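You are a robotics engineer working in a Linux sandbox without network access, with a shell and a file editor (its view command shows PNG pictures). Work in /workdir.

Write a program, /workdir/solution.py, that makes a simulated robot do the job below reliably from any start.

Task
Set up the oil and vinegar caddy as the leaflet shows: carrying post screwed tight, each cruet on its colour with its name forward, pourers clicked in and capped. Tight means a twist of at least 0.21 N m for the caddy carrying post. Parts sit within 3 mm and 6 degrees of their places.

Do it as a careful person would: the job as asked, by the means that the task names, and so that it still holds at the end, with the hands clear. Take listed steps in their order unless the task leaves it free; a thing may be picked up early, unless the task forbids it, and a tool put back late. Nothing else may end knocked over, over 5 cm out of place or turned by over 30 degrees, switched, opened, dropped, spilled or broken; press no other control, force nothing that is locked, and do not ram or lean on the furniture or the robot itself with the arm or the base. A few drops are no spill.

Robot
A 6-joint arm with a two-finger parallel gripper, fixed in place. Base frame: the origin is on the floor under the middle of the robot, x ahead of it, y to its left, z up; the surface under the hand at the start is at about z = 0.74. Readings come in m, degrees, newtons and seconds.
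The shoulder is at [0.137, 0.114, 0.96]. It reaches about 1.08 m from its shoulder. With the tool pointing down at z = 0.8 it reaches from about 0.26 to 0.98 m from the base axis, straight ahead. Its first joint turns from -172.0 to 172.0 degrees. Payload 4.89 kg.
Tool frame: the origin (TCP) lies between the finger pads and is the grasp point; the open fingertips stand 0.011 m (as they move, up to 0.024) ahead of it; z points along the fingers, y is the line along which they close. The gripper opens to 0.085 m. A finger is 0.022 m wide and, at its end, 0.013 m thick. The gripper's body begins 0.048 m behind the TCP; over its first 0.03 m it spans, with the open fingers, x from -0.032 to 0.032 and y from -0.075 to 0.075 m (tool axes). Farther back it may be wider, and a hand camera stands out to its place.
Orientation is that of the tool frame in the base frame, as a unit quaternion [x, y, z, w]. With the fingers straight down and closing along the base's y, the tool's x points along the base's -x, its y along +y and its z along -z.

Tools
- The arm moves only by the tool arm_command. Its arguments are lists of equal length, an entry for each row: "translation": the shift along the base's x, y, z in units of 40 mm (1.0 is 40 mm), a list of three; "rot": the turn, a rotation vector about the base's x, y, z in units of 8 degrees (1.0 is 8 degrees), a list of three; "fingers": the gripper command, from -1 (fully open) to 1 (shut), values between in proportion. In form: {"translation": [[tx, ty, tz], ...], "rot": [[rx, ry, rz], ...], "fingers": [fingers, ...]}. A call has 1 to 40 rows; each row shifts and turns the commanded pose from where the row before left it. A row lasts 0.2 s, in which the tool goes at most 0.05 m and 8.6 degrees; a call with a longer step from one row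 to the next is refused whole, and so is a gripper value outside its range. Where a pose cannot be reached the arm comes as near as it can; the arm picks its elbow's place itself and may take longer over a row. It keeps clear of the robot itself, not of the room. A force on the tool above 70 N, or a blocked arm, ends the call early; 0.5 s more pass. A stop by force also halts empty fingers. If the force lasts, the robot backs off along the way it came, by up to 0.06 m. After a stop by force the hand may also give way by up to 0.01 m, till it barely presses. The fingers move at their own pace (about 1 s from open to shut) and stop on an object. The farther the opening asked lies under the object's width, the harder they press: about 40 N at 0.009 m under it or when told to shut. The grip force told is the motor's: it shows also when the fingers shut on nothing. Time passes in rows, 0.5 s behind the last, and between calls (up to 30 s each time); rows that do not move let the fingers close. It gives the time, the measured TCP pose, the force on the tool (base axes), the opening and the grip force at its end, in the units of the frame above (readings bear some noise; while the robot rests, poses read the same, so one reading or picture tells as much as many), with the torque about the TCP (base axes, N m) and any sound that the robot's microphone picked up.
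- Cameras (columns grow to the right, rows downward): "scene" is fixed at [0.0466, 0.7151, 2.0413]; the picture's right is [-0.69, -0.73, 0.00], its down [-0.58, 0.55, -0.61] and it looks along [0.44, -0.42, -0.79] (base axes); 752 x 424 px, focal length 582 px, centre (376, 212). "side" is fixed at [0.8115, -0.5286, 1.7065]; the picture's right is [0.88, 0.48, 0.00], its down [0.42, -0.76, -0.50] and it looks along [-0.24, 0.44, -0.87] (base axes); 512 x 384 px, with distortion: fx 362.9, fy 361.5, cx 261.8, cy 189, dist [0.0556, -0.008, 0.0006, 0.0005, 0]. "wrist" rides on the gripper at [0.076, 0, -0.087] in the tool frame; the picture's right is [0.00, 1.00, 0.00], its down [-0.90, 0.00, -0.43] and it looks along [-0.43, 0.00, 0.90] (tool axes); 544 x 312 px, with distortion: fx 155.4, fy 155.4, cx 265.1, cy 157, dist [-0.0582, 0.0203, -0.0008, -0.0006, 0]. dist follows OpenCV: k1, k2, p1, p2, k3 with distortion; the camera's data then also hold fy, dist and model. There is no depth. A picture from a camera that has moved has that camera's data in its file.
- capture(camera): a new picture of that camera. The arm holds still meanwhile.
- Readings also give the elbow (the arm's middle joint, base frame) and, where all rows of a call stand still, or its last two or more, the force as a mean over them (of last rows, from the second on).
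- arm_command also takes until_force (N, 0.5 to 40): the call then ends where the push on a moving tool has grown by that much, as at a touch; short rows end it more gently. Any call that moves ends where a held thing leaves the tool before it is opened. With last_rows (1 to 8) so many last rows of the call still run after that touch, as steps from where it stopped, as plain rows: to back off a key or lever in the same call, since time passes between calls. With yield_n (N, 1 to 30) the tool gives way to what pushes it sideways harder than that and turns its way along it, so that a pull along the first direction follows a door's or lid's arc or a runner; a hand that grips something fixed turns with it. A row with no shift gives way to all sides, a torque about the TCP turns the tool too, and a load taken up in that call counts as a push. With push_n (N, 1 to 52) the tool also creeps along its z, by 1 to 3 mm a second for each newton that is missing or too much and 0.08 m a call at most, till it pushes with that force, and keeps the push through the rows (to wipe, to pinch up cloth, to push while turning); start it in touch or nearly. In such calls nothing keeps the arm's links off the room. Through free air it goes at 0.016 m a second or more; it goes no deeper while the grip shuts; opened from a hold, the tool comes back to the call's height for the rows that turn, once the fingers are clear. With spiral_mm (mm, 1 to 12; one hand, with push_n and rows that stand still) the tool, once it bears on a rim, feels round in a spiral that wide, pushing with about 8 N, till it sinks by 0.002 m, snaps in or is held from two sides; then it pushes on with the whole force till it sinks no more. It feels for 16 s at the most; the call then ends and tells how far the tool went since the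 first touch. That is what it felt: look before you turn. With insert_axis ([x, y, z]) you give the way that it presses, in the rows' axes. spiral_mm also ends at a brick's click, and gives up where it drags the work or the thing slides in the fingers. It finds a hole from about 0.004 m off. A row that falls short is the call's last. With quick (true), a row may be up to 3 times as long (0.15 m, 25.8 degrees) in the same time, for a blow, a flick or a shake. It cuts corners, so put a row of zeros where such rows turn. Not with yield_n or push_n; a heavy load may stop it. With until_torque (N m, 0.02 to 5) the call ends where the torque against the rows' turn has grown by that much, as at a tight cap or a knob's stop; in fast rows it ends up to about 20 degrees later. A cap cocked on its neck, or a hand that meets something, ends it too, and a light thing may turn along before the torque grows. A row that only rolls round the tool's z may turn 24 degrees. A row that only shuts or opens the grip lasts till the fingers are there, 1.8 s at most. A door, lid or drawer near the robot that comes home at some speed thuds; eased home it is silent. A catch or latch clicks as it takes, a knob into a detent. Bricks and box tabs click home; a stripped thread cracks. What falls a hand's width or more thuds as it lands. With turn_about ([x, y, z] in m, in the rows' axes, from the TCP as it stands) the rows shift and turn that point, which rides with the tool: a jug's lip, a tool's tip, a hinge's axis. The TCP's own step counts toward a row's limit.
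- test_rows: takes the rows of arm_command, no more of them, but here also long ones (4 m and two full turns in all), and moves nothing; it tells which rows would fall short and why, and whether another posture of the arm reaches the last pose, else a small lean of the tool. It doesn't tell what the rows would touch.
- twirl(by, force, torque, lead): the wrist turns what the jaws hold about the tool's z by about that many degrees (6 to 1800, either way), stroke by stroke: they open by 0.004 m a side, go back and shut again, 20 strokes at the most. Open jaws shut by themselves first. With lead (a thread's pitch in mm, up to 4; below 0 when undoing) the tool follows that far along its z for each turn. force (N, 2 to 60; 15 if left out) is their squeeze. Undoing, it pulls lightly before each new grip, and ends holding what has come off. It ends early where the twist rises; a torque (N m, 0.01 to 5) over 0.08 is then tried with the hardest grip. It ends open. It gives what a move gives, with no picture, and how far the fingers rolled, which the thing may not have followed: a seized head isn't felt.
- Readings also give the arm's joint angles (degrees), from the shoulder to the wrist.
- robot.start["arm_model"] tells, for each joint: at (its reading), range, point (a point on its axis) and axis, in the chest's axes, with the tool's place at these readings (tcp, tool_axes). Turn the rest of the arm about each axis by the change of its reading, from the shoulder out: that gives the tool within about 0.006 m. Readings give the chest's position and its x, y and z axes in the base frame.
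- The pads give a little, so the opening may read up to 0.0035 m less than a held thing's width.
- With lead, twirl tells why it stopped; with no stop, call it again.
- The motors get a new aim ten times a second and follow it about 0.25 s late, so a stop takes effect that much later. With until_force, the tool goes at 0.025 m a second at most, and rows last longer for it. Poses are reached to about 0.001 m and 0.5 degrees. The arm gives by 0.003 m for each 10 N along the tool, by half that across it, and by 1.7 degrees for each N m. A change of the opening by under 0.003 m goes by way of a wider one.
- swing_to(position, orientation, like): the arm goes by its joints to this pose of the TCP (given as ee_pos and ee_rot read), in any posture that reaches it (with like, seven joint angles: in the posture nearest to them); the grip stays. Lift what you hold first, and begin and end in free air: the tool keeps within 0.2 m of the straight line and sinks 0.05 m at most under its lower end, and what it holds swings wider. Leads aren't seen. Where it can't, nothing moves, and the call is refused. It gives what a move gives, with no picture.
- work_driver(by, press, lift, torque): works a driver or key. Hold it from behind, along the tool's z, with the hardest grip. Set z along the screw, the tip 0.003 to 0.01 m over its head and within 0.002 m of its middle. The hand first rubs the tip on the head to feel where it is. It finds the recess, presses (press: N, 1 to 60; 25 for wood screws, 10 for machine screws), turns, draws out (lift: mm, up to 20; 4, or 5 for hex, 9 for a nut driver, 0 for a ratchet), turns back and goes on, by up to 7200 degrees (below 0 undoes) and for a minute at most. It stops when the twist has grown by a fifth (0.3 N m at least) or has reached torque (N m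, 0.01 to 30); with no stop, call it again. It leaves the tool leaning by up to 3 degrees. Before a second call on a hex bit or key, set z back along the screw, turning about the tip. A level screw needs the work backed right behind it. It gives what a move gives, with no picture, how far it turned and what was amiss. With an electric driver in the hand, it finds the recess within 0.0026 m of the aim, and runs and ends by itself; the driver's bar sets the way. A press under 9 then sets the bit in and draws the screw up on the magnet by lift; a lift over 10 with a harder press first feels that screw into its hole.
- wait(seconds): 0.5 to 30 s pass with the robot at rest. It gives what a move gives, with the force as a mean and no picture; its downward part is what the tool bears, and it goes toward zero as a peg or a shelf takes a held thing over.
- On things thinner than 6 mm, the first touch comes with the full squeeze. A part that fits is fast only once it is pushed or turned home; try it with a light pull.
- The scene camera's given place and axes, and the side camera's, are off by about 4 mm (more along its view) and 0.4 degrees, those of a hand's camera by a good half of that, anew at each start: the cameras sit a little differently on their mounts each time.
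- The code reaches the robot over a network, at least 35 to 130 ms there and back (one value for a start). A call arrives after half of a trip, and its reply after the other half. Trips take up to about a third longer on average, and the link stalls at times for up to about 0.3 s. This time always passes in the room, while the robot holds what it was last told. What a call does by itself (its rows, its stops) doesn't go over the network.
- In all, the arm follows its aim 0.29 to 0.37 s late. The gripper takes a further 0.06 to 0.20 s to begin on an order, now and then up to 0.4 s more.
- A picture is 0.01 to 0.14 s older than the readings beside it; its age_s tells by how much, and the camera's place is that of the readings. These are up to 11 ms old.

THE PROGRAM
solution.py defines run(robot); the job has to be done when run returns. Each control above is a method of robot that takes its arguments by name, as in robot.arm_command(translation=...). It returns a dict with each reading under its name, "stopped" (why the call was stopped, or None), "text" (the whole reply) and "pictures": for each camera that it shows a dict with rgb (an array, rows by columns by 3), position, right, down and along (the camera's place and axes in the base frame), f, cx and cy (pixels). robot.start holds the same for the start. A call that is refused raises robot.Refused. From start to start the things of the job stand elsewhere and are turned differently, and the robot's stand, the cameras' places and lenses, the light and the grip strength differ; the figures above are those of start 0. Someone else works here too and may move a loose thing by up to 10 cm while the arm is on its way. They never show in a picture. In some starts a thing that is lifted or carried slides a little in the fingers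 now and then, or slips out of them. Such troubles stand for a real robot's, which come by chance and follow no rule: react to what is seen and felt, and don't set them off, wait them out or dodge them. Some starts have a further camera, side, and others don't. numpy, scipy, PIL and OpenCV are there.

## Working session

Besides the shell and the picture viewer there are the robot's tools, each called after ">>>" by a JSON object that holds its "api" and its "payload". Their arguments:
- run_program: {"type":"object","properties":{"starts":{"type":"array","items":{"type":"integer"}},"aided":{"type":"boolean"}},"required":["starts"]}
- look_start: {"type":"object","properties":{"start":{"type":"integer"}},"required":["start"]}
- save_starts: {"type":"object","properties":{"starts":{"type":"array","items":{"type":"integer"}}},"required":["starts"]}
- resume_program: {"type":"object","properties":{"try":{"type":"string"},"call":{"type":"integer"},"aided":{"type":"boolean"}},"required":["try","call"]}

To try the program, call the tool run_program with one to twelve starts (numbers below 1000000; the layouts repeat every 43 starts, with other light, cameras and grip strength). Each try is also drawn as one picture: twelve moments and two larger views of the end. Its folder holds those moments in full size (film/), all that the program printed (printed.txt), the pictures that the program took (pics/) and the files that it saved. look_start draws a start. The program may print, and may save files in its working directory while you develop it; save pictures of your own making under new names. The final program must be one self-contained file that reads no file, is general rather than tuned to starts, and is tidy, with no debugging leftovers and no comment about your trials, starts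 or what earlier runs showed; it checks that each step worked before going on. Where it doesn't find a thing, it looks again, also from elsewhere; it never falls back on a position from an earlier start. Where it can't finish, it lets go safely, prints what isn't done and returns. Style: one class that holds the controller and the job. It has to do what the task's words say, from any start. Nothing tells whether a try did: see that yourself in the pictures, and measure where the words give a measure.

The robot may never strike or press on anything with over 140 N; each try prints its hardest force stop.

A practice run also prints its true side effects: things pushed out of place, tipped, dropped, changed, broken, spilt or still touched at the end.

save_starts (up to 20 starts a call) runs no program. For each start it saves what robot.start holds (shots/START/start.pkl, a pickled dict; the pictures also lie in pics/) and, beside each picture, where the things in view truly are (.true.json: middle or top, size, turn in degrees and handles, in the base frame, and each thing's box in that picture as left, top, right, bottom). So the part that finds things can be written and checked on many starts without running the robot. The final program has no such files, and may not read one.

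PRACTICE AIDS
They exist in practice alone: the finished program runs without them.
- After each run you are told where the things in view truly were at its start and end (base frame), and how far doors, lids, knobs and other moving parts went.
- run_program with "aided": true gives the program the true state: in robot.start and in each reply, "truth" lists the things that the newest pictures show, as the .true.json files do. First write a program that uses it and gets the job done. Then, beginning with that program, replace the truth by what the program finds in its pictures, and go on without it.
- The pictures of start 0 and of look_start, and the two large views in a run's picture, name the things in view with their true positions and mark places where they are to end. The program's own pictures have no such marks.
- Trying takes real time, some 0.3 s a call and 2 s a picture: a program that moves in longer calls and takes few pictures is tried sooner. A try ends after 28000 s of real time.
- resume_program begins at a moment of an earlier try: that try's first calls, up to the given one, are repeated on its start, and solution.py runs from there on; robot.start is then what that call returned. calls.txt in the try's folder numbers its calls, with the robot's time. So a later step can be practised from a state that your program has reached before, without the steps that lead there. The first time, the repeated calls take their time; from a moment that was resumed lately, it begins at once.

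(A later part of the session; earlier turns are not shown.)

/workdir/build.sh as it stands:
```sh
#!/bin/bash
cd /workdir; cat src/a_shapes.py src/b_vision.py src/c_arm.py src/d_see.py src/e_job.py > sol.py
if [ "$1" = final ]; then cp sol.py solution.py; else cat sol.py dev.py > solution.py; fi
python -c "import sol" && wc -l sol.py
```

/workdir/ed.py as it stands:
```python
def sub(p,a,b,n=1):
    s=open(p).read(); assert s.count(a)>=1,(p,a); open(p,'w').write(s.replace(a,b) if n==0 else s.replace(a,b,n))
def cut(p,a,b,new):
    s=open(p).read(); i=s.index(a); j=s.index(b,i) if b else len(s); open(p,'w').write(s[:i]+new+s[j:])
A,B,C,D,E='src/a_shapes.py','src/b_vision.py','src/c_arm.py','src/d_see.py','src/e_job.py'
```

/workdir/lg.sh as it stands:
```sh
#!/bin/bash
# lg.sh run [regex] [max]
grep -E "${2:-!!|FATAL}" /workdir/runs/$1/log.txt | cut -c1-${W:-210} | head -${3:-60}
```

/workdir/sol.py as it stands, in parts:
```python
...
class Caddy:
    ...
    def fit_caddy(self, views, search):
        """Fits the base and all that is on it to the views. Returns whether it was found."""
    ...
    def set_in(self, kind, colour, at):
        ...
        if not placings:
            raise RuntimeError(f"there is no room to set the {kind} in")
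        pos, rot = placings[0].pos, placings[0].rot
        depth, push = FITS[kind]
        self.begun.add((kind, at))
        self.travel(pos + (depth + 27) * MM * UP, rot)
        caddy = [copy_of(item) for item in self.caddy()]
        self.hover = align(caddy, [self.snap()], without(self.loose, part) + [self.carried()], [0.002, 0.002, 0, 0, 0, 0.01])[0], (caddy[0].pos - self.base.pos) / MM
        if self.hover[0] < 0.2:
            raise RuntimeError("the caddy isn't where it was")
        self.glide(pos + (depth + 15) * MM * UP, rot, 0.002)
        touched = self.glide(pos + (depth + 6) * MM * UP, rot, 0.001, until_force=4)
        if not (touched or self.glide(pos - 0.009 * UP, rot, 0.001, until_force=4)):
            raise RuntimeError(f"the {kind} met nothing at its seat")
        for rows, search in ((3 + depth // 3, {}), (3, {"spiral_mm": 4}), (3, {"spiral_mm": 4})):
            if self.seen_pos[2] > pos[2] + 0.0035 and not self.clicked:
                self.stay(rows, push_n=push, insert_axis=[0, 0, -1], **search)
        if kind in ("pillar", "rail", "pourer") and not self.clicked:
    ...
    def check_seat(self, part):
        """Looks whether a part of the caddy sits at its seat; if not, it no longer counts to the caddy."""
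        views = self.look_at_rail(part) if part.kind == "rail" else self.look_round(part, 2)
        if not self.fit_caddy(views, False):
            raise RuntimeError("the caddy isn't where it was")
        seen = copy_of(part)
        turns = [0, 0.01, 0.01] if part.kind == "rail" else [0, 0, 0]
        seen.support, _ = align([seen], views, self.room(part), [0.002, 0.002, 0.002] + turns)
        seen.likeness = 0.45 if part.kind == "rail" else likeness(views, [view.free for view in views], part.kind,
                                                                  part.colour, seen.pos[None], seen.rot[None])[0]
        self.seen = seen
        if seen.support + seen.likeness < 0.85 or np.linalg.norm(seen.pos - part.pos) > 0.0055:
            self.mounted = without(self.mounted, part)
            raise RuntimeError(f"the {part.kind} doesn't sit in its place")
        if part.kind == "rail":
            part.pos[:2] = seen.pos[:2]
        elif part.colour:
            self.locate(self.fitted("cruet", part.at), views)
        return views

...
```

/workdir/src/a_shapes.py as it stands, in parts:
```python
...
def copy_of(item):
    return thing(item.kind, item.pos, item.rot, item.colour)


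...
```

```bash
cd /workdir; python - <<'EOF'
from ed import *
sub(E,'''        if self.hover[0] < 0.2:
''','''        if 0 < self.hover[0] < 0.2:
''')
sub(E,'''        if not self.fit_caddy(views, False):
            raise RuntimeError("the caddy isn't where it was")
        seen = copy_of(part)
''','''        found, seen = self.fit_caddy(views, False), copy_of(part)
''')
sub(E,'''        if seen.support + seen.likeness < 0.85 or np.linalg.norm(seen.pos - part.pos) > 0.0055:''','''        if not found or seen.support + seen.likeness < 0.85 or np.linalg.norm(seen.pos - part.pos) > 0.0055:''')
EOF
./build.sh; cat src/a_shapes.py
```

```text
1805 sol.py
"""Sets up the oil and vinegar caddy: pillars, rail, post, cruets, pourers and caps.

Every thing is a set of convex solids. The same solids serve to find it in the hand camera's
pictures, to tell what hides it, and to keep the hand clear of it.
"""
from contextlib import suppress
from functools import lru_cache
from itertools import product
from types import SimpleNamespace

import cv2
import numpy as np
from scipy.spatial import ConvexHull
from scipy.spatial.transform import Rotation

MM = 0.001
UP = np.array([0.0, 0.0, 1.0])
STILL = [0.0, 0.0, 0.0]
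TABLE_HEIGHT = 0.74
OPEN, RELEASE = 0.085, 0.014
SIDES = 24

# Round parts from the foot up, in mm: (from height, to height, lower radius, upper radius, tone).
ROUND = {
    "pillar": [(0, 32, 8.6, 8.6, "dark"), (32, 40, 3.4, 3.4, "steel")],
    "post": [(0, 14, 9.3, 9.3, "dark"), (14, 95, 5.5, 5.5, "dark"), (95, 101, 11, 15, "brown"),
             (101, 121, 15, 15, "brown"), (121, 129, 15, 10, "brown")],
    "cruet": [(0, 86, 21.5, 21.5, "own"), (86, 102, 21.5, 12.3, "own"), (102, 122, 12.3, 12.3, "own")],
    "pourer": [(0, 13, 5.3, 7.5, "dark"), (13, 19, 11.5, 11.5, "steel"), (19, 23, 11.5, 11.5, "steel"),
               (23, 48, 4.3, 2.6, "steel")],
    "cap": [(0, 24, 8.2, 8.2, "white"), (24, 29, 8.2, 4.5, "white")],
}
SMALL = ("cap", "pillar", "pourer")
# Flat things: length, width and thickness in mm.
FLAT = {"base": (368, 80, 22), "rail": (360, 58, 7), "holder": (220, 106, 18), "table": (1160, 575, 0)}
TABLE = FLAT["table"][:2]
# Places along the base in mm, from left to right as seen from its front.
DISCS = {"green": -127, "yellow": -60, "blue": 60, "red": 127}
PINS = (-168, 168)
DISC_RADIUS, HOLE_RADIUS = 26, 23.3
# The holder's holes and its pin, and the height of the cradle on which the rail comes, in mm.
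HOLDER_HOLES, HOLDER_PIN = [(x, -30) for x in (-82.5, -27.5, 27.5, 82.5)], (-60, 29)
CRADLE_HEIGHT = 14
# The leaflet's half width, how far it leans back and its height, in mm.
LEAFLET = (210, 155, 260)
# Paint colours as (log red/green, log green/blue).
PAINTS = {"green": (-0.18, 0.60), "yellow": (0.15, 0.92), "blue": (-0.26, -0.36), "red": (0.78, 0.02)}
# The print on the cruets: the heights of its two lines and of blank strips beside them, in mm, and the
# density of each line's ink every 2 degrees across the front.
LINES, BLANKS = ((61, 71), (50, 56)), ((74, 80), (43, 47))
OIL, VINEGAR = "13444554466567885210", "1355566666666666666666666666665321"
NAMES = {
    "green": ("000599963249999679996222469986446999999534999964321000", OIL),
    "yellow": ("001577652256554247534664554332345553266336634742475000", OIL),
    "blue": ("000013799999879999864579986679987789996479997432100000", VINEGAR),
    "red": ("014776676457776556534566655566655676556765675676555310", VINEGAR),
}
# Where to grip, in mm: the height on a standing and on a lying part, its width there, and how far the
# fingertips go past that height.
GRIPS = {
    "pillar": (22, 22, 17.5, 10),
    "post": (111, 111, 30, 10),
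    "cruet": (114, 113, 24.5, 9),
    "pourer": (20.5, 24, 23.5, 3.5),
    "cap": (16, 19, 16.5, 8),
    "rail": (3.5, 3.5, 58, 13),
}
# Other places at which a lying part can be moved, in mm: (height, width).
OTHER_GRIPS = {"post": [(70, 11), (38, 11), (7, 18.6)], "cruet": [(65, 43), (30, 43)]}
# How far each part slides in or on, in mm, and the push that seats it, in N.
FITS = {"pillar": (14, 10), "rail": (18, 10), "post": (7, 8), "cruet": (39, 8), "pourer": (14, 15), "cap": (23, 6)}
# How much higher than its seat a part is set in, before it is screwed or pressed home, in mm.
PROUD = {"post": 4.3, "pourer": 3}
# Heights of the seated parts' feet over the base's foot, in mm.
SEATS = {"pillar": 22, "rail": 54, "post": 61, "cruet": 22, "pourer": 130, "cap": 155}
# The leaflet's steps in their order: (part, the colour that it belongs to, its place along the base).
STEPS = ([("pillar", None, at) for at in PINS] + [("rail", None, 0), ("post", None, 0)]
         + [(kind, colour, at) for kind in ("cruet", "pourer", "cap") for colour, at in DISCS.items()])
CADDY_HEIGHT = 195 * MM
# The twist that the post has to take, in N m: well over the 0.21 asked for.
TWIST = 0.32
CAMERA = np.array([0.076, 0.0, -0.087])
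CAMERA_AXES = np.array([[0, 1, 0], [-0.903, 0, -0.43], [-0.43, 0, 0.903]])
YAWS = np.arange(0, 360, 10)
SLANTS, STEEP = (0, -12, 12, -22, 22, -32, 32, -42, 42), (-47, 47, -52, 52, -58, 58)
TRIES = 8


def describe(step):
    kind, colour, at = step
    side = "" if at == 0 else "left " if at < 0 else "right "
    return f"the {colour} {kind}" if colour else f"the {side}{kind}"


def unit(vector):
    return vector / np.maximum(np.linalg.norm(vector, axis=-1, keepdims=True), 1e-12)


def ramp(value, start, end):
    return np.clip((value - start) / (end - start), 0, 1)


def turn(axis, degrees):
    return Rotation.from_rotvec(np.asarray(axis, float) * np.radians(degrees)).as_matrix()


def rotvec(rot):
    return Rotation.from_matrix(rot).as_rotvec(degrees=True)


def wrap(degrees):
    return (degrees + 180) % 360 - 180


def heading(vector):
    return np.degrees(np.arctan2(vector[1], vector[0]))


def flat(vector):
    return vector * [1, 1, 0]


def frame_along(axis):
    """The smallest rotation that takes the vertical to this axis."""
    pivot = np.cross(UP, axis)
    return turn(unit(pivot), np.degrees(np.arctan2(np.linalg.norm(pivot), axis[2])))


def pointing(yaws, tilts):
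    """Tool frames with the fingers down: the camera faces back along the yaw, and they tilt away from it."""
    angles = np.stack(np.broadcast_arrays(180 - np.asarray(tilts, float), yaws), axis=-1)
    return Rotation.from_euler("yz", angles, degrees=True).as_matrix()


def joined(legs):
    """The positions and the frames of several runs of poses, one after the other."""
    return [np.concatenate(rows) for rows in zip(*legs)]


def circle(radius, z, x=0.0, y=0.0, count=SIDES):
    angles = np.arange(count) * 2 * np.pi / count
    return np.c_[x + radius * np.cos(angles), y + radius * np.sin(angles), np.full(count, z)] * MM


def rectangle(x0, x1, y0, y1, z):
    return np.array([[x0, y0, z], [x1, y0, z], [x1, y1, z], [x0, y1, z]]) * MM


def solid(lower, upper):
    """The convex solid between two rings: its corners and a fixed number of bounding planes."""
    corners = np.r_[lower, upper]
    planes = np.unique(ConvexHull(corners).equations.round(5), axis=0)
    return SimpleNamespace(corners=corners, planes=np.resize(planes, (SIDES + 2, 4)))


def block(x0, x1, y0, y1, z0, z1):
    return solid(rectangle(x0, x1, y0, y1, z0), rectangle(x0, x1, y0, y1, z1))


def peg(radius, z0, z1, x=0.0, y=0.0):
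    return solid(circle(radius, z0, x, y), circle(radius, z1, x, y))


def subdivide(ring, spacing):
    """Points along a closed polygon, and the index of the side that each lies on."""
    steps = np.roll(ring, -1, axis=0) - ring
    ends = np.r_[0, np.cumsum(np.linalg.norm(steps, axis=1))]
    count = max(int(ends[-1] / spacing), 4)
    along = (np.arange(count) + 0.5) * ends[-1] / count
    side = np.searchsorted(ends, along) - 1
    return side, (along - ends[side]) / np.diff(ends)[side]


def between(ring, side, share):
    return ring[side] + share[:, None] * (np.roll(ring, -1, axis=0) - ring)[side]


def skin(body, spacing):
    """Points spread over a solid's surface."""
    lower, upper = np.split(body.corners, 2)
    levels = int(np.linalg.norm(upper - lower, axis=1).max() / spacing) + 2
    rings = [lower + share * (upper - lower) for share in np.linspace(0, 1, levels)]
    for ring in (lower, upper):
        middle = ring.mean(0)
        levels = int(np.linalg.norm(ring - middle, axis=1).min() / spacing) + 1
        rings += [middle + share * (ring - middle) for share in (np.arange(levels) + 0.3) / levels]
    corners = [ring for ring in rings if len(ring) == 4]
    return np.concatenate(corners + [between(ring, *subdivide(ring, spacing)) for ring in rings])


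@lru_cache(maxsize=None)
def solids_of(kind):
    if kind in ROUND:
        return [solid(circle(r0, h0), circle(r1, h1)) for h0, h1, r0, r1, _ in ROUND[kind]]
    if kind == "leaflet":
        half, lean, height = LEAFLET
        return [solid(rectangle(-half, half, 0, lean + 60, 0), rectangle(-half, half, lean, lean + 5, height))]
    if kind == "table":
        return [block(-TABLE[0] / 2, TABLE[0] / 2, -TABLE[1] / 2, TABLE[1] / 2, -30, 0)]
    if kind == "clutter":
        return [block(-900, 900, -700, 700, -200, 0)]
    if kind == "stack":
        length, width, _ = FLAT["base"]
        return [block(-length / 2, length / 2, -width / 2, width / 2, 0, CADDY_HEIGHT / MM)]
    if kind == "wall":
        return [block(-1500, 1500, 0, 300, -100, 1200)]
    if kind == "studs":
        top = FLAT["base"][2]
        return [peg(9, top, top + 32), peg(3, top + 32, top + 50)] + [peg(3.7, top, top + 14, x) for x in PINS]
    if kind == "cradle":
        return [block(-100, 100, -8, 8, 0, CRADLE_HEIGHT)] + [block(x - 8, x + 8, -36, 36, 0, CRADLE_HEIGHT + 3)
                                                             for x in (-100, 100)]
    length, width, top = FLAT[kind]
    extras = {"base": solids_of("studs"), "holder": [peg(3.5, top, top + 12, *HOLDER_PIN)]}
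    return [block(-length / 2, length / 2, -width / 2, width / 2, 0, top)] + extras.get(kind, [])


@lru_cache(maxsize=None)
def edges_of(kind):
    """A flat thing's upper edges: points, outward normals, and how deep the wall under each goes."""
    if kind == "leaflet":
        half, lean, height = LEAFLET
        ring = np.array([[-half, 0, 0], [half, 0, 0], [half, lean, height], [-half, lean, height]]) * MM
        rings = [(ring, 0)]
    else:
        length, width, top = FLAT[kind]
        rings = [(rectangle(-length / 2, length / 2, -width / 2, width / 2, top), top * (kind == "rail"))]
        if kind == "base":
            rings += [(circle(DISC_RADIUS, top, x, count=48), 0) for x in DISCS.values()]
        if kind == "rail":
            rings += [(circle(HOLE_RADIUS, top, x, count=48)[::-1], top) for x in DISCS.values()]
        if kind == "holder":
            rings += [(circle(8.5, top, *hole), 0) for hole in HOLDER_HOLES]
    points, tangents, depths = [], [], []
    for ring, depth in rings:
        side, share = subdivide(ring, (8 if len(ring) == 4 else 3) * MM)
        points.append(between(ring, side, share))
        tangents.append(unit(np.roll(ring, -1, axis=0) - ring)[side])
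        depths.append(np.full(len(side), depth * MM))
    return np.concatenate(points), np.concatenate(tangents), np.concatenate(depths)


def tones_of(kind, standing):
    """The tones of a round part's sections. A standing pourer's collar hides its stopper and mirrors the table."""
    return ["grey", None, "steel", "steel"] if kind == "pourer" and standing else [row[4] for row in ROUND[kind]]


@lru_cache(maxsize=None)
def probes_of(kind, standing):
    """Points inside a round part, section by section: (tone, points, share of its outline's area)."""
    groups = []
    for (h0, h1, r0, r1, _), tone in zip(ROUND[kind], tones_of(kind, standing)):
        area = (h1 - h0 + 0.5 * r1) * (r0 + r1)
        index = np.arange(int(np.clip(area / 20, 6, 40)))
        level = (index + 0.5) / len(index)
        radius = (r0 + level * (r1 - r0)) * np.sqrt((index * 0.755 + 0.3) % 1) * 0.9
        points = np.c_[radius * np.cos(index * 2.4), radius * np.sin(index * 2.4), h0 + level * (h1 - h0)]
        if tone:
            groups.append((tone, points * MM, area))
    return groups


def length_of(kind):
    return ROUND[kind][-1][1] * MM


def fingertip_reach(opening):
    """How far the fingertips stand ahead of the TCP."""
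    return -0.033 + np.sqrt(0.0572 ** 2 - (opening / 2 - 0.0055) ** 2)


@lru_cache(maxsize=None)
def hand_of(opening_mm):
    """The hand in the tool frame: the solids that the camera sees, and points all over it."""
    inner, tip = opening_mm / 2, fingertip_reach(opening_mm * MM) / MM
    fingers, links = [], []
    for mirror in ([1, 1, 1], [1, -1, 1]):
        fingers.append(solid(rectangle(-11, 11, inner, inner + 13, tip) * mirror,
                             rectangle(-11.5, 11.5, inner, inner + 16, tip - 38) * mirror))
        links.append(solid(rectangle(-15, 15, inner, inner + 31, tip - 38) * mirror,
                           rectangle(-19, 19, min(inner, 20), 76, -47) * mirror))
    palm = [block(-19, 19, -76, 76, -100, -47), block(-32, 32, -42, 42, -100, -47)]
    rest = [peg(40, -215, -100), block(-56, -30, -19, 19, -122, -83), block(30, 99, -18, 18, -128, -82),
            peg(62, -300, -205)]
    points = [skin(body, spacing * MM) for bodies, spacing in ((fingers, 4.5), (links, 8), (palm + rest[:3], 12),
                                                               (rest[3:], 25)) for body in bodies]
    return fingers + links + palm, np.concatenate(points)


def lowest_point(rot, opening):
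    """The height of the hand's lowest point over the TCP; its body counts as 4 mm lower than it is."""
    points = hand_of(round(opening / MM))[1]
    return (points @ rot[2] - 0.004 * (points[:, 2] < -0.04)).min()


def thing(kind, pos, rot, colour=None):
    """Something in the room: pos is the middle of its foot, the third column of rot its axis."""
    return SimpleNamespace(kind=kind, solids=solids_of(kind), pos=np.array(pos, float), rot=np.array(rot, float),
                           colour=colour)


def copy_of(item):
    return thing(item.kind, item.pos, item.rot, item.colour)


def without(items, *left_out):
    return [item for item in items if all(item is not other for other in left_out)]


def world(item, points):
    return np.asarray(points) @ item.rot.T + item.pos


def local(item, points):
    return (points - item.pos) @ item.rot


def as_load(item, grasp):
    """A thing with its pose given in the frame of the tool that grips it, and its width between the pads."""
    load = thing(item.kind, (item.pos - grasp.pos) @ grasp.rot, grasp.rot.T @ item.rot, item.colour)
    load.width = grasp.width
    return load


def covers(item, points, margin=0.0):
    """Which points lie over a flat thing, by a margin."""
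    return (abs(local(item, points)[..., :2]) < np.array(FLAT[item.kind][:2]) * MM / 2 - margin).all(-1)


def middle_of(item):
    return world(item, UP * (length_of(item.kind) / 2 if item.kind in ROUND else 0))


def is_standing(item):
    return item.rot[2, 2] > 0.97


def obstacles(items):
    """The planes and bounding boxes of the things' solids, in the base frame."""
    planes, corners = [np.zeros((0, SIDES + 2, 4))], []
    for item in items:
        for body in item.solids:
            normals = body.planes[:, :3] @ item.rot.T
            planes.append(np.c_[normals, body.planes[:, 3] - normals @ item.pos][None])
            corners.append(world(item, body.corners))
    return SimpleNamespace(planes=np.concatenate(planes),
                           low=np.reshape([points.min(0) for points in corners], (-1, 3)),
                           high=np.reshape([points.max(0) for points in corners], (-1, 3)))


def distance(scene, points, limit):
    """The least distance from the points to the obstacles, up to a limit; below 0 inside them."""
    least = limit
    near = ((scene.low - limit < points.max(0)) & (scene.high + limit > points.min(0))).all(1)
    for planes, low, high in zip(scene.planes[near], scene.low[near], scene.high[near]):
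        close = points[points[:, 2] < high[2] + limit]
        close = close[((close > low - limit) & (close < high + limit)).all(1)]
        if len(close):
            least = min(least, (close @ planes[:, :3].T + planes[:, 3]).max(1).min())
    return least


def hidden(planes, eye, points, spare=0.004):
    """Which points lie behind one of the solids, as seen from the eye."""
    rays = points - eye
    ends = 1 - spare / np.linalg.norm(rays, axis=1)
    result = np.zeros(len(points), bool)
    for body in planes:
        slope = rays @ body[:, :3].T
        cut = -(body[:, :3] @ eye + body[:, 3]) / np.where(slope == 0, 1e-12, slope)
        enter = np.maximum(np.where(slope < 0, cut, 0).max(1), 0)
        result |= enter < np.minimum(np.where(slope >= 0, cut, 9).min(1), ends)
    return result


@lru_cache(maxsize=None)
def skin_of(kind):
    return np.concatenate([skin(body, 6 * MM) for body in solids_of(kind)])


def pad_point(width, tilt, bite):
    """The middle, in the tool frame, of the level line across a pad that lies bite over its lowest corner."""
    half, tip = 11 * MM, fingertip_reach(width)
    sine, cosine = abs(np.sin(np.radians(tilt))), np.cos(np.radians(tilt))
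    across = min(bite / max(sine, 1e-6), 2 * half)
    return np.array([np.sign(tilt) * (half - across / 2), 0, tip - (2 * bite - across * sine) / cosine / 2])
```

>>> {"api": "run_program", "payload": {"starts": [10,11], "aided": true}}

```text
start 10: the program ran to its end; ended at 1720 s after 693 calls; force stops 0; side effects: none; picture: runs/025_start10/film.png
truly, at the start (base frame, m): cruet caddy base middle [0.605, 0.066, 0.776], turned -87.0 degrees; black caddy pillar middle [0.513, -0.189, 0.76], turned 163.0 degrees; black caddy pillar middle [0.539, -0.25, 0.76], turned -152.0 degrees; caddy guard rail middle [0.736, 0.09, 0.757], turned -90.0 degrees; green cruet middle [0.665, 0.305, 0.801], turned -97.0 degrees; white dust cap middle [0.505, 0.109, 0.754], turned -102.0 degrees; yellow cruet middle [0.705, 0.551, 0.801], turned -100.0 degrees; white dust cap middle [0.652, -0.404, 0.754], turned -69.0 degrees; blue cruet middle [0.651, 0.466, 0.801], turned 104.0 degrees; white dust cap middle [0.92, -0.17, 0.754], turned 154.0 degrees; red cruet middle [0.743, 0.35, 0.801], turned 157.0 degrees; white dust cap middle [0.87, -0.252, 0.754], turned -153.0 degrees; caddy carrying post middle [0.797, -0.056, 0.804], turned -133.0 degrees; steel pourer middle [0.705, -0.446, 0.764], turned -142.0 degrees; steel pourer middle [0.502, 0.048, 0.764], turned 39.0 degrees; steel pourer middle [0.545, -0.409, 0.764], turned 119.0 degrees
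truly, at the end (base frame, m): cruet caddy base middle [0.604, 0.067, 0.776], turned -87.0 degrees; black caddy pillar middle [0.595, 0.235, 0.782], turned -163.0 degrees; black caddy pillar middle [0.613, -0.1, 0.782], turned -169.0 degrees; caddy guard rail middle [0.604, 0.068, 0.798], turned -87.0 degrees; green cruet middle [0.597, 0.194, 0.823], turned -87.0 degrees; white dust cap middle [0.602, 0.128, 0.91], turned -99.0 degrees; yellow cruet middle [0.601, 0.128, 0.823], turned -87.0 degrees; white dust cap middle [0.608, 0.007, 0.91], turned -82.0 degrees; blue cruet middle [0.608, 0.006, 0.823], turned -86.0 degrees; white dust cap middle [0.611, -0.058, 0.91], turned 158.0 degrees; red cruet middle [0.61, -0.059, 0.823], turned -87.0 degrees; white dust cap middle [0.598, 0.195, 0.91], turned -120.0 degrees; caddy carrying post middle [0.604, 0.067, 0.866], turned 148.0 degrees; steel pourer middle [0.608, 0.006, 0.894], turned -99.0 degrees; steel pourer middle [0.601, 0.128, 0.894], turned 81.0 degrees; steel pourer middle [0.61, -0.059, 0.894], turned 103.0 degrees
The caddy is set up.

start 11: the program ran to its end; ended at 1657 s after 655 calls; force stops 0; side effects: none; picture: runs/025_start11/film.png
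truly, at the start (base frame, m): cruet caddy base middle [0.564, 0.085, 0.776], turned -93.0 degrees; black caddy pillar middle [0.536, -0.377, 0.76], turned 116.0 degrees; black caddy pillar middle [0.535, -0.216, 0.76], turned -124.0 degrees; caddy guard rail middle [0.714, 0.116, 0.757], turned -93.0 degrees; green cruet middle [0.593, 0.495, 0.801], turned 120.0 degrees; white dust cap middle [0.817, -0.106, 0.754], turned 3.0 degrees; yellow cruet middle [0.661, 0.347, 0.801], turned 120.0 degrees; white dust cap middle [0.531, -0.275, 0.754], turned 55.0 degrees; blue cruet middle [0.475, 0.437, 0.801], turned -26.0 degrees; white dust cap middle [0.664, -0.397, 0.754], turned 89.0 degrees; red cruet middle [0.499, 0.33, 0.801], turned 119.0 degrees; white dust cap middle [0.732, -0.411, 0.754], turned -19.0 degrees; caddy carrying post middle [0.49, -0.321, 0.804], turned 111.0 degrees; steel pourer middle [0.76, -0.166, 0.764], turned -31.0 degrees; steel pourer middle [0.482, -0.041, 0.764], turned -15.0 degrees; steel pourer middle [0.53, -0.13, 0.764], turned -90.0 degrees
truly, at the end (base frame, m): cruet caddy base middle [0.563, 0.085, 0.776], turned -93.0 degrees; black caddy pillar middle [0.555, -0.083, 0.782], turned 104.0 degrees; black caddy pillar middle [0.572, 0.252, 0.782], turned -107.0 degrees; caddy guard rail middle [0.563, 0.084, 0.798], turned -93.0 degrees; green cruet middle [0.569, 0.212, 0.823], turned -91.0 degrees; white dust cap middle [0.556, -0.044, 0.91], turned 10.0 degrees; yellow cruet middle [0.566, 0.144, 0.823], turned -91.0 degrees; white dust cap middle [0.566, 0.144, 0.91], turned 52.0 degrees; blue cruet middle [0.56, 0.025, 0.823], turned -93.0 degrees; white dust cap middle [0.56, 0.025, 0.91], turned 127.0 degrees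; red cruet middle [0.557, -0.044, 0.823], turned -93.0 degrees; white dust cap middle [0.568, 0.212, 0.91], turned 24.0 degrees; caddy carrying post middle [0.563, 0.085, 0.866], turned 88.0 degrees; steel pourer middle [0.566, 0.144, 0.894], turned 5.0 degrees; steel pourer middle [0.557, -0.044, 0.894], turned -17.0 degrees; steel pourer middle [0.56, 0.025, 0.894], turned -113.0 degrees
The caddy is set up.
```

```bash
cd /workdir; for s in 10 11; do grep -E 'set_in' runs/025_start$s/log.txt | sed -E 's/.*set_in \(.([a-z]+).*hover ([0-9.]+) (\[[^]]*\]) click ([A-Za-z]+).*/\1 \2 \4/' | tr '\n' ';'; echo; ./lg.sh 025_start$s '!!|END|end cpu|make_room|stand_aside|make_fast|turn_in' 30; done
```

```text
pillar 0.80 False;pillar 0.83 False;rail 0.00 False;post 0.66 False;cruet 0.75 False;cruet 0.69 False;cruet 0.86 False;cruet 0.67 False;pourer 0.81 True;pourer 0.73 True;pourer 0.81 True;pourer 0.75 True;cap 0.76 False;cap 0.74 False;cap 0.74 False;cap 0.83 False;
[276|77] turn_in_place (np.float64(3.0), True, np.float64(0.4))
[336|91] turn_in_place (np.float64(-8.7), True, np.float64(2.7))
[398|105] turn_in_place (np.float64(-2.3), True, np.float64(1.8))
[434|116] make_fast pourer click True
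[464|124] make_fast pourer click True
[494|132] make_fast pourer click True
[524|140] make_fast pourer click True
[685|185] turn_in_place (np.float64(-0.1), True, np.float64(1.9))
[692|188] END green [ 0.1 -0.2] -0.1 yellow [-0.8  0.3] -0.1 blue [1.4 0.7] 0.9 red [-0.6 -0.8] -0.1
[692|188] end cpu 190.051391461
pillar 0.88 False;pillar 0.93 False;rail 0.00 False;post 0.68 False;cruet 0.76 False;cruet 0.88 False;cruet 0.89 False;cruet 0.84 False;pourer 0.77 True;pourer 0.82 True;pourer 0.79 True;pourer 0.74 True;cap 0.76 False;cap 0.75 False;cap 0.70 False;cap 0.77 False;
[318|88] turn_in_place (np.float64(0.9), True, np.float64(2.1))
[383|104] turn_in_place (np.float64(-1.5), True, np.float64(2.5))
[419|115] make_fast pourer click True
[449|123] make_fast pourer click True
[479|131] make_fast pourer click True
[509|139] make_fast pourer click True
[654|183] END green [-0.4 -0.7] 1.9 yellow [ 0.7 -0.3] 1.9 blue [-0.2 -0.2] -0.1 red [1.9 0.3] -0.1
[654|183] end cpu 196.163469306
```

View /workdir/runs/025_start10/film.png

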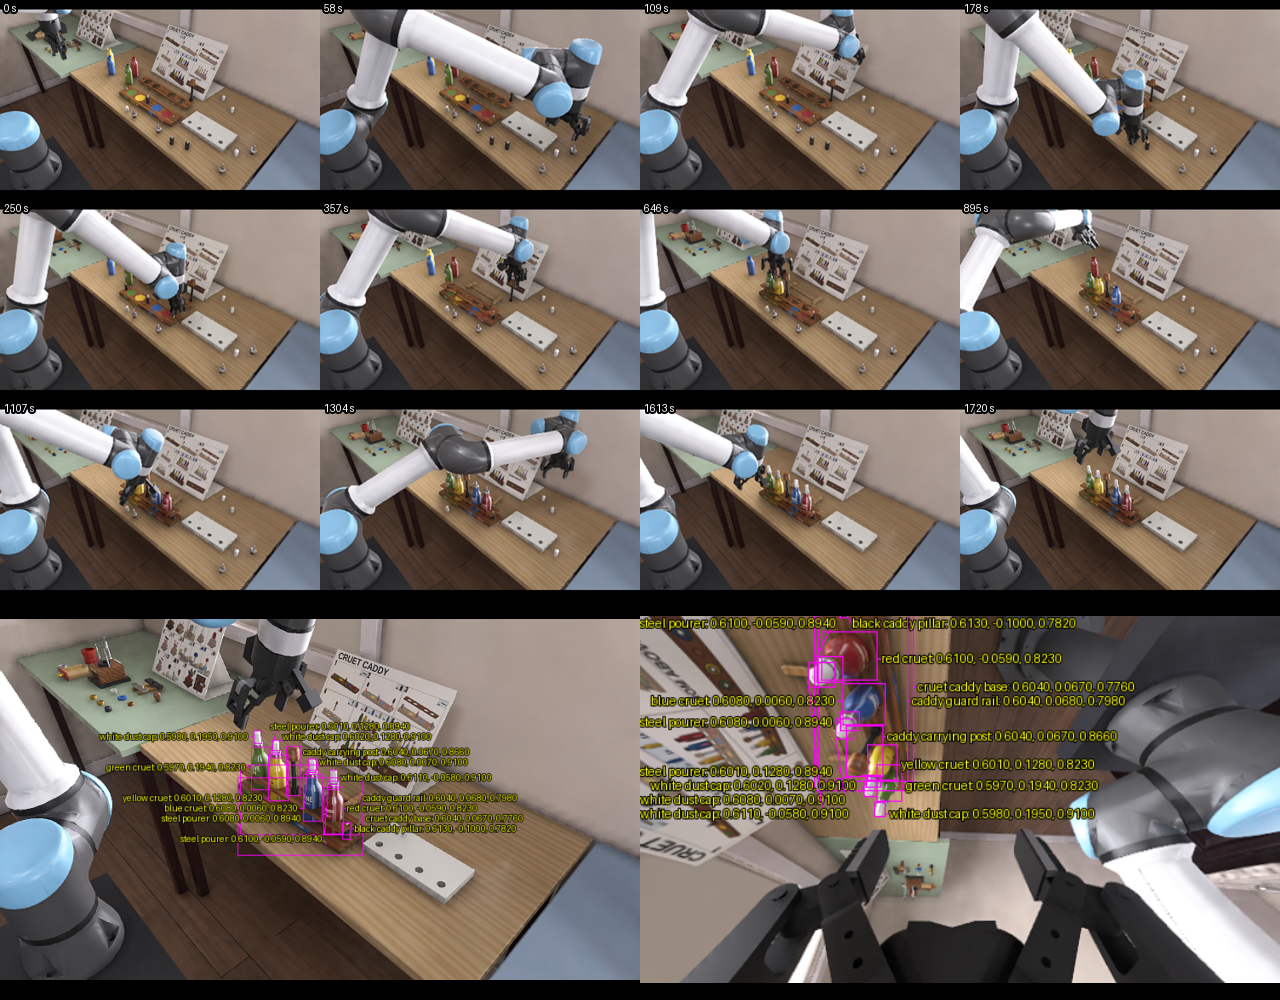

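>>> {"api": "run_program", "payload": {"starts": [18,2,8,12,13,14,15,17], "aided": true}}

```text
start 18: the program ran to its end; ended at 2022 s after 814 calls; force stops 0; side effects: none; picture: runs/026_start18/film.png
truly, at the start (base frame, m): cruet caddy base middle [0.583, 0.109, 0.776], turned -91.0 degrees; black caddy pillar middle [0.797, 0.045, 0.76], turned -55.0 degrees; black caddy pillar middle [0.534, -0.192, 0.76], turned 131.0 degrees; caddy guard rail middle [0.704, 0.103, 0.757], turned -86.0 degrees; green cruet middle [0.668, 0.383, 0.801], turned -30.0 degrees; white dust cap middle [0.795, -0.388, 0.754], turned 49.0 degrees; yellow cruet middle [0.539, 0.333, 0.801], turned 1.0 degrees; white dust cap middle [0.513, -0.145, 0.754], turned -49.0 degrees; blue cruet middle [0.77, 0.477, 0.801], turned -29.0 degrees; white dust cap middle [0.818, -0.218, 0.754], turned 146.0 degrees; red cruet middle [0.829, 0.38, 0.801], turned -62.0 degrees; white dust cap middle [0.553, -0.144, 0.754], turned 76.0 degrees; caddy carrying post middle [0.622, -0.087, 0.753], turned -83.0 degrees; steel pourer middle [0.787, -0.004, 0.764], turned 124.0 degrees; steel pourer middle [0.945, -0.197, 0.764], turned -65.0 degrees; steel pourer middle [0.547, -0.411, 0.764], turned -175.0 degrees
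truly, at the end (base frame, m): cruet caddy base middle [0.583, 0.11, 0.776], turned -91.0 degrees; black caddy pillar middle [0.581, -0.057, 0.782], turned -5.0 degrees; black caddy pillar middle [0.584, 0.278, 0.782], turned 180.0 degrees; caddy guard rail middle [0.583, 0.11, 0.798], turned -90.0 degrees; green cruet middle [0.584, 0.237, 0.823], turned -91.0 degrees; white dust cap middle [0.584, 0.237, 0.91], turned 88.0 degrees; yellow cruet middle [0.582, 0.169, 0.823], turned -90.0 degrees; white dust cap middle [0.582, 0.051, 0.91], turned -30.0 degrees; blue cruet middle [0.583, 0.051, 0.823], turned -93.0 degrees; white dust cap middle [0.582, 0.169, 0.91], turned 175.0 degrees; red cruet middle [0.582, -0.016, 0.823], turned -92.0 degrees; white dust cap middle [0.583, -0.015, 0.91], turned 95.0 degrees; caddy carrying post middle [0.583, 0.11, 0.866], turned -156.0 degrees; steel pourer middle [0.584, 0.237, 0.894], turned 143.0 degrees; steel pourer middle [0.582, -0.016, 0.894], turned -125.0 degrees; steel pourer middle [0.582, 0.169, 0.894], turned -135.0 degrees
the rail: the rail doesn't go in.
the rail: the rail slipped out of the fingers.
The caddy is set up.

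start 2: the program ran to its end; ended at 1829 s after 679 calls; force stops 0; side effects: none; picture: runs/026_start2/film.png
truly, at the start (base frame, m): cruet caddy base middle [0.433, -0.337, 0.776], turned 46.0 degrees; black caddy pillar middle [0.173, -0.501, 0.76], turned 145.0 degrees; black caddy pillar middle [0.205, -0.794, 0.76], turned -90.0 degrees; caddy guard rail middle [0.556, -0.436, 0.757], turned -131.0 degrees; green cruet middle [0.674, -0.115, 0.801], turned 16.0 degrees; white dust cap middle [0.263, -0.398, 0.754], turned -90.0 degrees; yellow cruet middle [0.906, -0.2, 0.801], turned -63.0 degrees; white dust cap middle [0.231, -0.416, 0.754], turned 125.0 degrees; blue cruet middle [0.597, -0.176, 0.801], turned -140.0 degrees; white dust cap middle [0.397, -0.764, 0.754], turned -18.0 degrees; red cruet middle [0.723, -0.241, 0.801], turned 58.0 degrees; white dust cap middle [0.313, -0.738, 0.754], turned 121.0 degrees; caddy carrying post middle [0.556, -0.433, 0.767], turned 66.0 degrees; steel pourer middle [0.394, -0.493, 0.764], turned 9.0 degrees; steel pourer middle [0.399, -0.252, 0.764], turned -151.0 degrees; steel pourer middle [0.484, -0.756, 0.764], turned -47.0 degrees
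truly, at the end (base frame, m): cruet caddy base middle [0.434, -0.337, 0.776], turned 46.0 degrees; black caddy pillar middle [0.552, -0.217, 0.782], turned -109.0 degrees; black caddy pillar middle [0.316, -0.457, 0.782], turned -85.0 degrees; caddy guard rail middle [0.434, -0.336, 0.798], turned 46.0 degrees; green cruet middle [0.346, -0.427, 0.823], turned 48.0 degrees; white dust cap middle [0.523, -0.247, 0.91], turned -75.0 degrees; yellow cruet middle [0.391, -0.38, 0.823], turned 45.0 degrees; white dust cap middle [0.477, -0.295, 0.91], turned 121.0 degrees; blue cruet middle [0.476, -0.295, 0.823], turned 45.0 degrees; white dust cap middle [0.391, -0.379, 0.91], turned -34.0 degrees; red cruet middle [0.523, -0.247, 0.823], turned 47.0 degrees; white dust cap middle [0.346, -0.427, 0.91], turned 124.0 degrees; caddy carrying post middle [0.434, -0.337, 0.866], turned 72.0 degrees; steel pourer middle [0.391, -0.38, 0.894], turned 25.0 degrees; steel pourer middle [0.346, -0.427, 0.894], turned -166.0 degrees; steel pourer middle [0.476, -0.295, 0.894], turned -49.0 degrees
The caddy is set up.

start 8: the program ran to its end; ended at 1661 s after 707 calls; force stops 0; side effects: none; picture: runs/026_start8/film.png
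truly, at the start (base frame, m): cruet caddy base middle [0.664, 0.064, 0.776], turned -89.0 degrees; black caddy pillar middle [0.96, -0.296, 0.76], turned 99.0 degrees; black caddy pillar middle [0.758, 0.006, 0.76], turned 115.0 degrees; caddy guard rail middle [0.868, 0.121, 0.757], turned -83.0 degrees; green cruet middle [0.878, 0.367, 0.801], turned -49.0 degrees; white dust cap middle [0.984, -0.209, 0.754], turned 36.0 degrees; yellow cruet middle [0.709, 0.505, 0.801], turned -128.0 degrees; white dust cap middle [0.782, -0.04, 0.754], turned 129.0 degrees; blue cruet middle [0.776, 0.388, 0.801], turned -66.0 degrees; white dust cap middle [0.641, -0.16, 0.754], turned -38.0 degrees; red cruet middle [0.638, 0.444, 0.801], turned 97.0 degrees; white dust cap middle [0.844, -0.11, 0.754], turned 39.0 degrees; caddy carrying post middle [0.598, -0.217, 0.804], turned 176.0 degrees; steel pourer middle [0.915, -0.262, 0.764], turned 110.0 degrees; steel pourer middle [0.761, -0.398, 0.764], turned -99.0 degrees; steel pourer middle [0.7, -0.16, 0.764], turned 156.0 degrees
truly, at the end (base frame, m): cruet caddy base middle [0.664, 0.063, 0.776], turned -89.0 degrees; black caddy pillar middle [0.667, -0.105, 0.782], turned 81.0 degrees; black caddy pillar middle [0.662, 0.231, 0.782], turned 136.0 degrees; caddy guard rail middle [0.665, 0.063, 0.798], turned -89.0 degrees; green cruet middle [0.662, 0.189, 0.823], turned -89.0 degrees; white dust cap middle [0.665, -0.064, 0.91], turned 27.0 degrees; yellow cruet middle [0.662, 0.122, 0.823], turned -89.0 degrees; white dust cap middle [0.662, 0.189, 0.91], turned 96.0 degrees; blue cruet middle [0.665, 0.003, 0.823], turned -90.0 degrees; white dust cap middle [0.665, 0.003, 0.91], turned -115.0 degrees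; red cruet middle [0.665, -0.064, 0.823], turned -90.0 degrees; white dust cap middle [0.663, 0.122, 0.91], turned 17.0 degrees; caddy carrying post middle [0.664, 0.063, 0.866], turned 143.0 degrees; steel pourer middle [0.662, 0.189, 0.894], turned 121.0 degrees; steel pourer middle [0.665, 0.003, 0.894], turned -68.0 degrees; steel pourer middle [0.665, -0.064, 0.894], turned 156.0 degrees
The caddy is set up.

start 12: the program ran to its end; ended at 1519 s after 605 calls; force stops 0; side effects: none; picture: runs/026_start12/film.png
truly, at the start (base frame, m): cruet caddy base middle [0.568, 0.177, 0.776], turned -80.0 degrees; black caddy pillar middle [0.523, -0.165, 0.76], turned 78.0 degrees; black caddy pillar middle [0.528, -0.217, 0.76], turned 169.0 degrees; caddy guard rail middle [0.703, 0.15, 0.757], turned -86.0 degrees; green cruet middle [0.721, 0.492, 0.801], turned 114.0 degrees; white dust cap middle [0.53, -0.262, 0.754], turned 62.0 degrees; yellow cruet middle [0.57, 0.476, 0.801], turned -147.0 degrees; white dust cap middle [0.596, -0.157, 0.754], turned -29.0 degrees; blue cruet middle [0.576, 0.603, 0.801], turned -18.0 degrees; white dust cap middle [0.671, -0.351, 0.754], turned 155.0 degrees; red cruet middle [0.709, 0.417, 0.801], turned -111.0 degrees; white dust cap middle [0.99, -0.114, 0.754], turned 37.0 degrees; caddy carrying post middle [0.813, -0.071, 0.804], turned -76.0 degrees; steel pourer middle [0.511, -0.11, 0.764], turned 57.0 degrees; steel pourer middle [0.793, -0.327, 0.764], turned 128.0 degrees; steel pourer middle [0.966, -0.257, 0.764], turned -20.0 degrees
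truly, at the end (base frame, m): cruet caddy base middle [0.567, 0.178, 0.776], turned -80.0 degrees; black caddy pillar middle [0.537, 0.343, 0.782], turned 128.0 degrees; black caddy pillar middle [0.597, 0.013, 0.782], turned -160.0 degrees; caddy guard rail middle [0.566, 0.177, 0.798], turned -80.0 degrees; green cruet middle [0.543, 0.303, 0.823], turned -79.0 degrees; white dust cap middle [0.555, 0.238, 0.91], turned 112.0 degrees; yellow cruet middle [0.555, 0.238, 0.823], turned -81.0 degrees; white dust cap middle [0.578, 0.118, 0.91], turned -9.0 degrees; blue cruet middle [0.577, 0.118, 0.823], turned -80.0 degrees; white dust cap middle [0.543, 0.303, 0.91], turned -134.0 degrees; red cruet middle [0.588, 0.052, 0.823], turned -80.0 degrees; white dust cap middle [0.588, 0.053, 0.91], turned 40.0 degrees; caddy carrying post middle [0.567, 0.178, 0.866], turned -84.0 degrees; steel pourer middle [0.543, 0.303, 0.894], turned 107.0 degrees; steel pourer middle [0.555, 0.238, 0.894], turned -152.0 degrees; steel pourer middle [0.588, 0.052, 0.894], turned -19.0 degrees
The caddy is set up.

start 13: the program ran to its end; ended at 1650 s after 648 calls; force stops 0; side effects: none; picture: runs/026_start13/film.png
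truly, at the start (base frame, m): cruet caddy base middle [0.596, 0.14, 0.776], turned -90.0 degrees; black caddy pillar middle [0.771, -0.261, 0.76], turned 114.0 degrees; black caddy pillar middle [0.749, -0.057, 0.76], turned 51.0 degrees; caddy guard rail middle [0.733, 0.171, 0.757], turned -89.0 degrees; green cruet middle [0.504, 0.187, 0.801], turned 24.0 degrees; white dust cap middle [0.877, -0.228, 0.754], turned -150.0 degrees; yellow cruet middle [0.488, 0.328, 0.801], turned -22.0 degrees; white dust cap middle [0.5, 0.011, 0.754], turned 125.0 degrees; blue cruet middle [0.542, 0.521, 0.801], turned -174.0 degrees; white dust cap middle [0.522, -0.29, 0.754], turned -94.0 degrees; red cruet middle [0.722, 0.399, 0.801], turned -78.0 degrees; white dust cap middle [0.573, -0.131, 0.754], turned 149.0 degrees; caddy carrying post middle [0.667, 0.027, 0.804], turned -91.0 degrees; steel pourer middle [0.59, -0.083, 0.764], turned 125.0 degrees; steel pourer middle [0.802, -0.142, 0.764], turned -57.0 degrees; steel pourer middle [0.562, -0.198, 0.764], turned -19.0 degrees
truly, at the end (base frame, m): cruet caddy base middle [0.596, 0.14, 0.776], turned -90.0 degrees; black caddy pillar middle [0.596, 0.308, 0.782], turned 134.0 degrees; black caddy pillar middle [0.596, -0.028, 0.782], turned 11.0 degrees; caddy guard rail middle [0.595, 0.141, 0.798], turned -90.0 degrees; green cruet middle [0.595, 0.268, 0.823], turned -90.0 degrees; white dust cap middle [0.595, 0.268, 0.91], turned -130.0 degrees; yellow cruet middle [0.595, 0.2, 0.823], turned -90.0 degrees; white dust cap middle [0.595, 0.2, 0.91], turned 155.0 degrees; blue cruet middle [0.595, 0.081, 0.823], turned -90.0 degrees; white dust cap middle [0.594, 0.013, 0.91], turned -104.0 degrees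; red cruet middle [0.594, 0.013, 0.823], turned -91.0 degrees; white dust cap middle [0.595, 0.081, 0.91], turned 169.0 degrees; caddy carrying post middle [0.596, 0.14, 0.866], turned -100.0 degrees; steel pourer middle [0.594, 0.013, 0.894], turned 35.0 degrees; steel pourer middle [0.595, 0.081, 0.894], turned -76.0 degrees; steel pourer middle [0.595, 0.2, 0.894], turned 51.0 degrees
The caddy is set up.

start 14: the program ran to its end; ended at 1551 s after 603 calls; force stops 0; side effects: none; picture: runs/026_start14/film.png
truly, at the start (base frame, m): cruet caddy base middle [0.574, 0.06, 0.776], turned -95.0 degrees; black caddy pillar middle [0.66, 0.075, 0.76], turned -149.0 degrees; black caddy pillar middle [0.8, -0.118, 0.76], turned -74.0 degrees; caddy guard rail middle [0.741, 0.017, 0.757], turned -89.0 degrees; green cruet middle [0.539, 0.348, 0.801], turned 58.0 degrees; white dust cap middle [0.515, -0.194, 0.754], turned -170.0 degrees; yellow cruet middle [0.55, 0.454, 0.801], turned -112.0 degrees; white dust cap middle [0.802, -0.319, 0.754], turned -3.0 degrees; blue cruet middle [0.708, 0.38, 0.801], turned -131.0 degrees; white dust cap middle [0.503, -0.308, 0.754], turned -163.0 degrees; red cruet middle [0.711, 0.289, 0.801], turned -132.0 degrees; white dust cap middle [0.81, -0.184, 0.754], turned 144.0 degrees; caddy carrying post middle [0.521, -0.362, 0.804], turned 140.0 degrees; steel pourer middle [0.543, -0.439, 0.764], turned 96.0 degrees; steel pourer middle [0.808, -0.446, 0.764], turned -80.0 degrees; steel pourer middle [0.633, -0.457, 0.764], turned -25.0 degrees
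truly, at the end (base frame, m): cruet caddy base middle [0.573, 0.061, 0.776], turned -95.0 degrees; black caddy pillar middle [0.587, 0.229, 0.782], turned -134.0 degrees; black caddy pillar middle [0.559, -0.106, 0.782], turned -89.0 degrees; caddy guard rail middle [0.573, 0.062, 0.798], turned -95.0 degrees; green cruet middle [0.584, 0.187, 0.823], turned -96.0 degrees; white dust cap middle [0.561, -0.064, 0.91], turned -155.0 degrees; yellow cruet middle [0.579, 0.12, 0.823], turned -96.0 degrees; white dust cap middle [0.579, 0.12, 0.91], turned 23.0 degrees; blue cruet middle [0.569, 0.001, 0.823], turned -95.0 degrees; white dust cap middle [0.584, 0.186, 0.91], turned -117.0 degrees; red cruet middle [0.561, -0.064, 0.823], turned -95.0 degrees; white dust cap middle [0.569, 0.0, 0.91], turned 150.0 degrees; caddy carrying post middle [0.573, 0.061, 0.866], turned 54.0 degrees; steel pourer middle [0.579, 0.12, 0.894], turned 131.0 degrees; steel pourer middle [0.584, 0.187, 0.894], turned -65.0 degrees; steel pourer middle [0.569, 0.001, 0.894], turned 10.0 degrees
The caddy is set up.

start 15: the program ran to its end; ended at 1772 s after 714 calls; force stops 0; side effects: none; picture: runs/026_start15/film.png
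truly, at the start (base frame, m): cruet caddy base middle [0.667, 0.116, 0.776], turned -94.0 degrees; black caddy pillar middle [0.941, -0.174, 0.76], turned 129.0 degrees; black caddy pillar middle [0.53, 0.126, 0.76], turned -59.0 degrees; caddy guard rail middle [0.79, 0.14, 0.757], turned -88.0 degrees; green cruet middle [0.78, 0.519, 0.801], turned 8.0 degrees; white dust cap middle [0.748, -0.369, 0.754], turned 139.0 degrees; yellow cruet middle [0.644, 0.377, 0.801], turned 42.0 degrees; white dust cap middle [0.644, -0.141, 0.754], turned -113.0 degrees; blue cruet middle [0.664, 0.527, 0.801], turned 58.0 degrees; white dust cap middle [0.817, -0.211, 0.754], turned 114.0 degrees; red cruet middle [0.808, 0.368, 0.801], turned -77.0 degrees; white dust cap middle [0.862, 0.021, 0.754], turned -10.0 degrees; caddy carrying post middle [0.795, 0.017, 0.804], turned 164.0 degrees; steel pourer middle [0.862, 0.105, 0.764], turned 53.0 degrees; steel pourer middle [0.573, -0.051, 0.764], turned 8.0 degrees; steel pourer middle [0.894, -0.236, 0.764], turned 117.0 degrees
truly, at the end (base frame, m): cruet caddy base middle [0.667, 0.116, 0.776], turned -94.0 degrees; black caddy pillar middle [0.678, 0.283, 0.782], turned 175.0 degrees; black caddy pillar middle [0.656, -0.052, 0.782], turned -73.0 degrees; caddy guard rail middle [0.668, 0.115, 0.798], turned -94.0 degrees; green cruet middle [0.675, 0.243, 0.823], turned -94.0 degrees; white dust cap middle [0.675, 0.243, 0.91], turned 158.0 degrees; yellow cruet middle [0.67, 0.175, 0.823], turned -94.0 degrees; white dust cap middle [0.658, -0.012, 0.91], turned -116.0 degrees; blue cruet middle [0.662, 0.056, 0.823], turned -93.0 degrees; white dust cap middle [0.662, 0.056, 0.91], turned 120.0 degrees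; red cruet middle [0.658, -0.012, 0.823], turned -96.0 degrees; white dust cap middle [0.67, 0.175, 0.91], turned -5.0 degrees; caddy carrying post middle [0.667, 0.116, 0.866], turned 101.0 degrees; steel pourer middle [0.662, 0.056, 0.894], turned 29.0 degrees; steel pourer middle [0.67, 0.175, 0.894], turned 65.0 degrees; steel pourer middle [0.675, 0.243, 0.894], turned 143.0 degrees
The caddy is set up.

start 17: the program ran to its end; ended at 1968 s after 804 calls; force stops 0; side effects: none; picture: runs/026_start17/film.png
truly, at the start (base frame, m): cruet caddy base middle [0.532, 0.223, 0.776], turned -99.0 degrees; black caddy pillar middle [0.486, -0.088, 0.76], turned -131.0 degrees; black caddy pillar middle [0.755, 0.044, 0.76], turned -125.0 degrees; caddy guard rail middle [0.659, 0.226, 0.757], turned -87.0 degrees; green cruet middle [0.488, 0.538, 0.801], turned -5.0 degrees; white dust cap middle [0.82, -0.223, 0.754], turned 69.0 degrees; yellow cruet middle [0.606, 0.465, 0.801], turned 4.0 degrees; white dust cap middle [0.754, -0.127, 0.754], turned 3.0 degrees; blue cruet middle [0.672, 0.628, 0.801], turned 27.0 degrees; white dust cap middle [0.761, -0.048, 0.754], turned -49.0 degrees; red cruet middle [0.74, 0.435, 0.801], turned -179.0 degrees; white dust cap middle [0.541, -0.081, 0.754], turned -83.0 degrees; caddy carrying post middle [0.722, -0.301, 0.804], turned 155.0 degrees; steel pourer middle [0.5, -0.284, 0.764], turned 81.0 degrees; steel pourer middle [0.762, -0.244, 0.764], turned -115.0 degrees; steel pourer middle [0.499, -0.03, 0.764], turned -56.0 degrees
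truly, at the end (base frame, m): cruet caddy base middle [0.531, 0.222, 0.776], turned -99.0 degrees; black caddy pillar middle [0.506, 0.056, 0.782], turned -160.0 degrees; black caddy pillar middle [0.556, 0.388, 0.782], turned -94.0 degrees; caddy guard rail middle [0.531, 0.222, 0.798], turned -99.0 degrees; green cruet middle [0.549, 0.348, 0.823], turned -99.0 degrees; white dust cap middle [0.549, 0.348, 0.91], turned 107.0 degrees; yellow cruet middle [0.54, 0.281, 0.823], turned -99.0 degrees; white dust cap middle [0.512, 0.097, 0.91], turned 3.0 degrees; blue cruet middle [0.522, 0.164, 0.823], turned -99.0 degrees; white dust cap middle [0.54, 0.281, 0.91], turned -16.0 degrees; red cruet middle [0.511, 0.097, 0.823], turned -99.0 degrees; white dust cap middle [0.522, 0.164, 0.91], turned -53.0 degrees; caddy carrying post middle [0.531, 0.222, 0.866], turned 124.0 degrees; steel pourer middle [0.54, 0.281, 0.894], turned 112.0 degrees; steel pourer middle [0.549, 0.348, 0.894], turned -64.0 degrees; steel pourer middle [0.511, 0.097, 0.894], turned -87.0 degrees
the yellow cap: the cap isn't where it was.
the yellow cap: the cap doesn't sit in its place.
The caddy is set up.
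```

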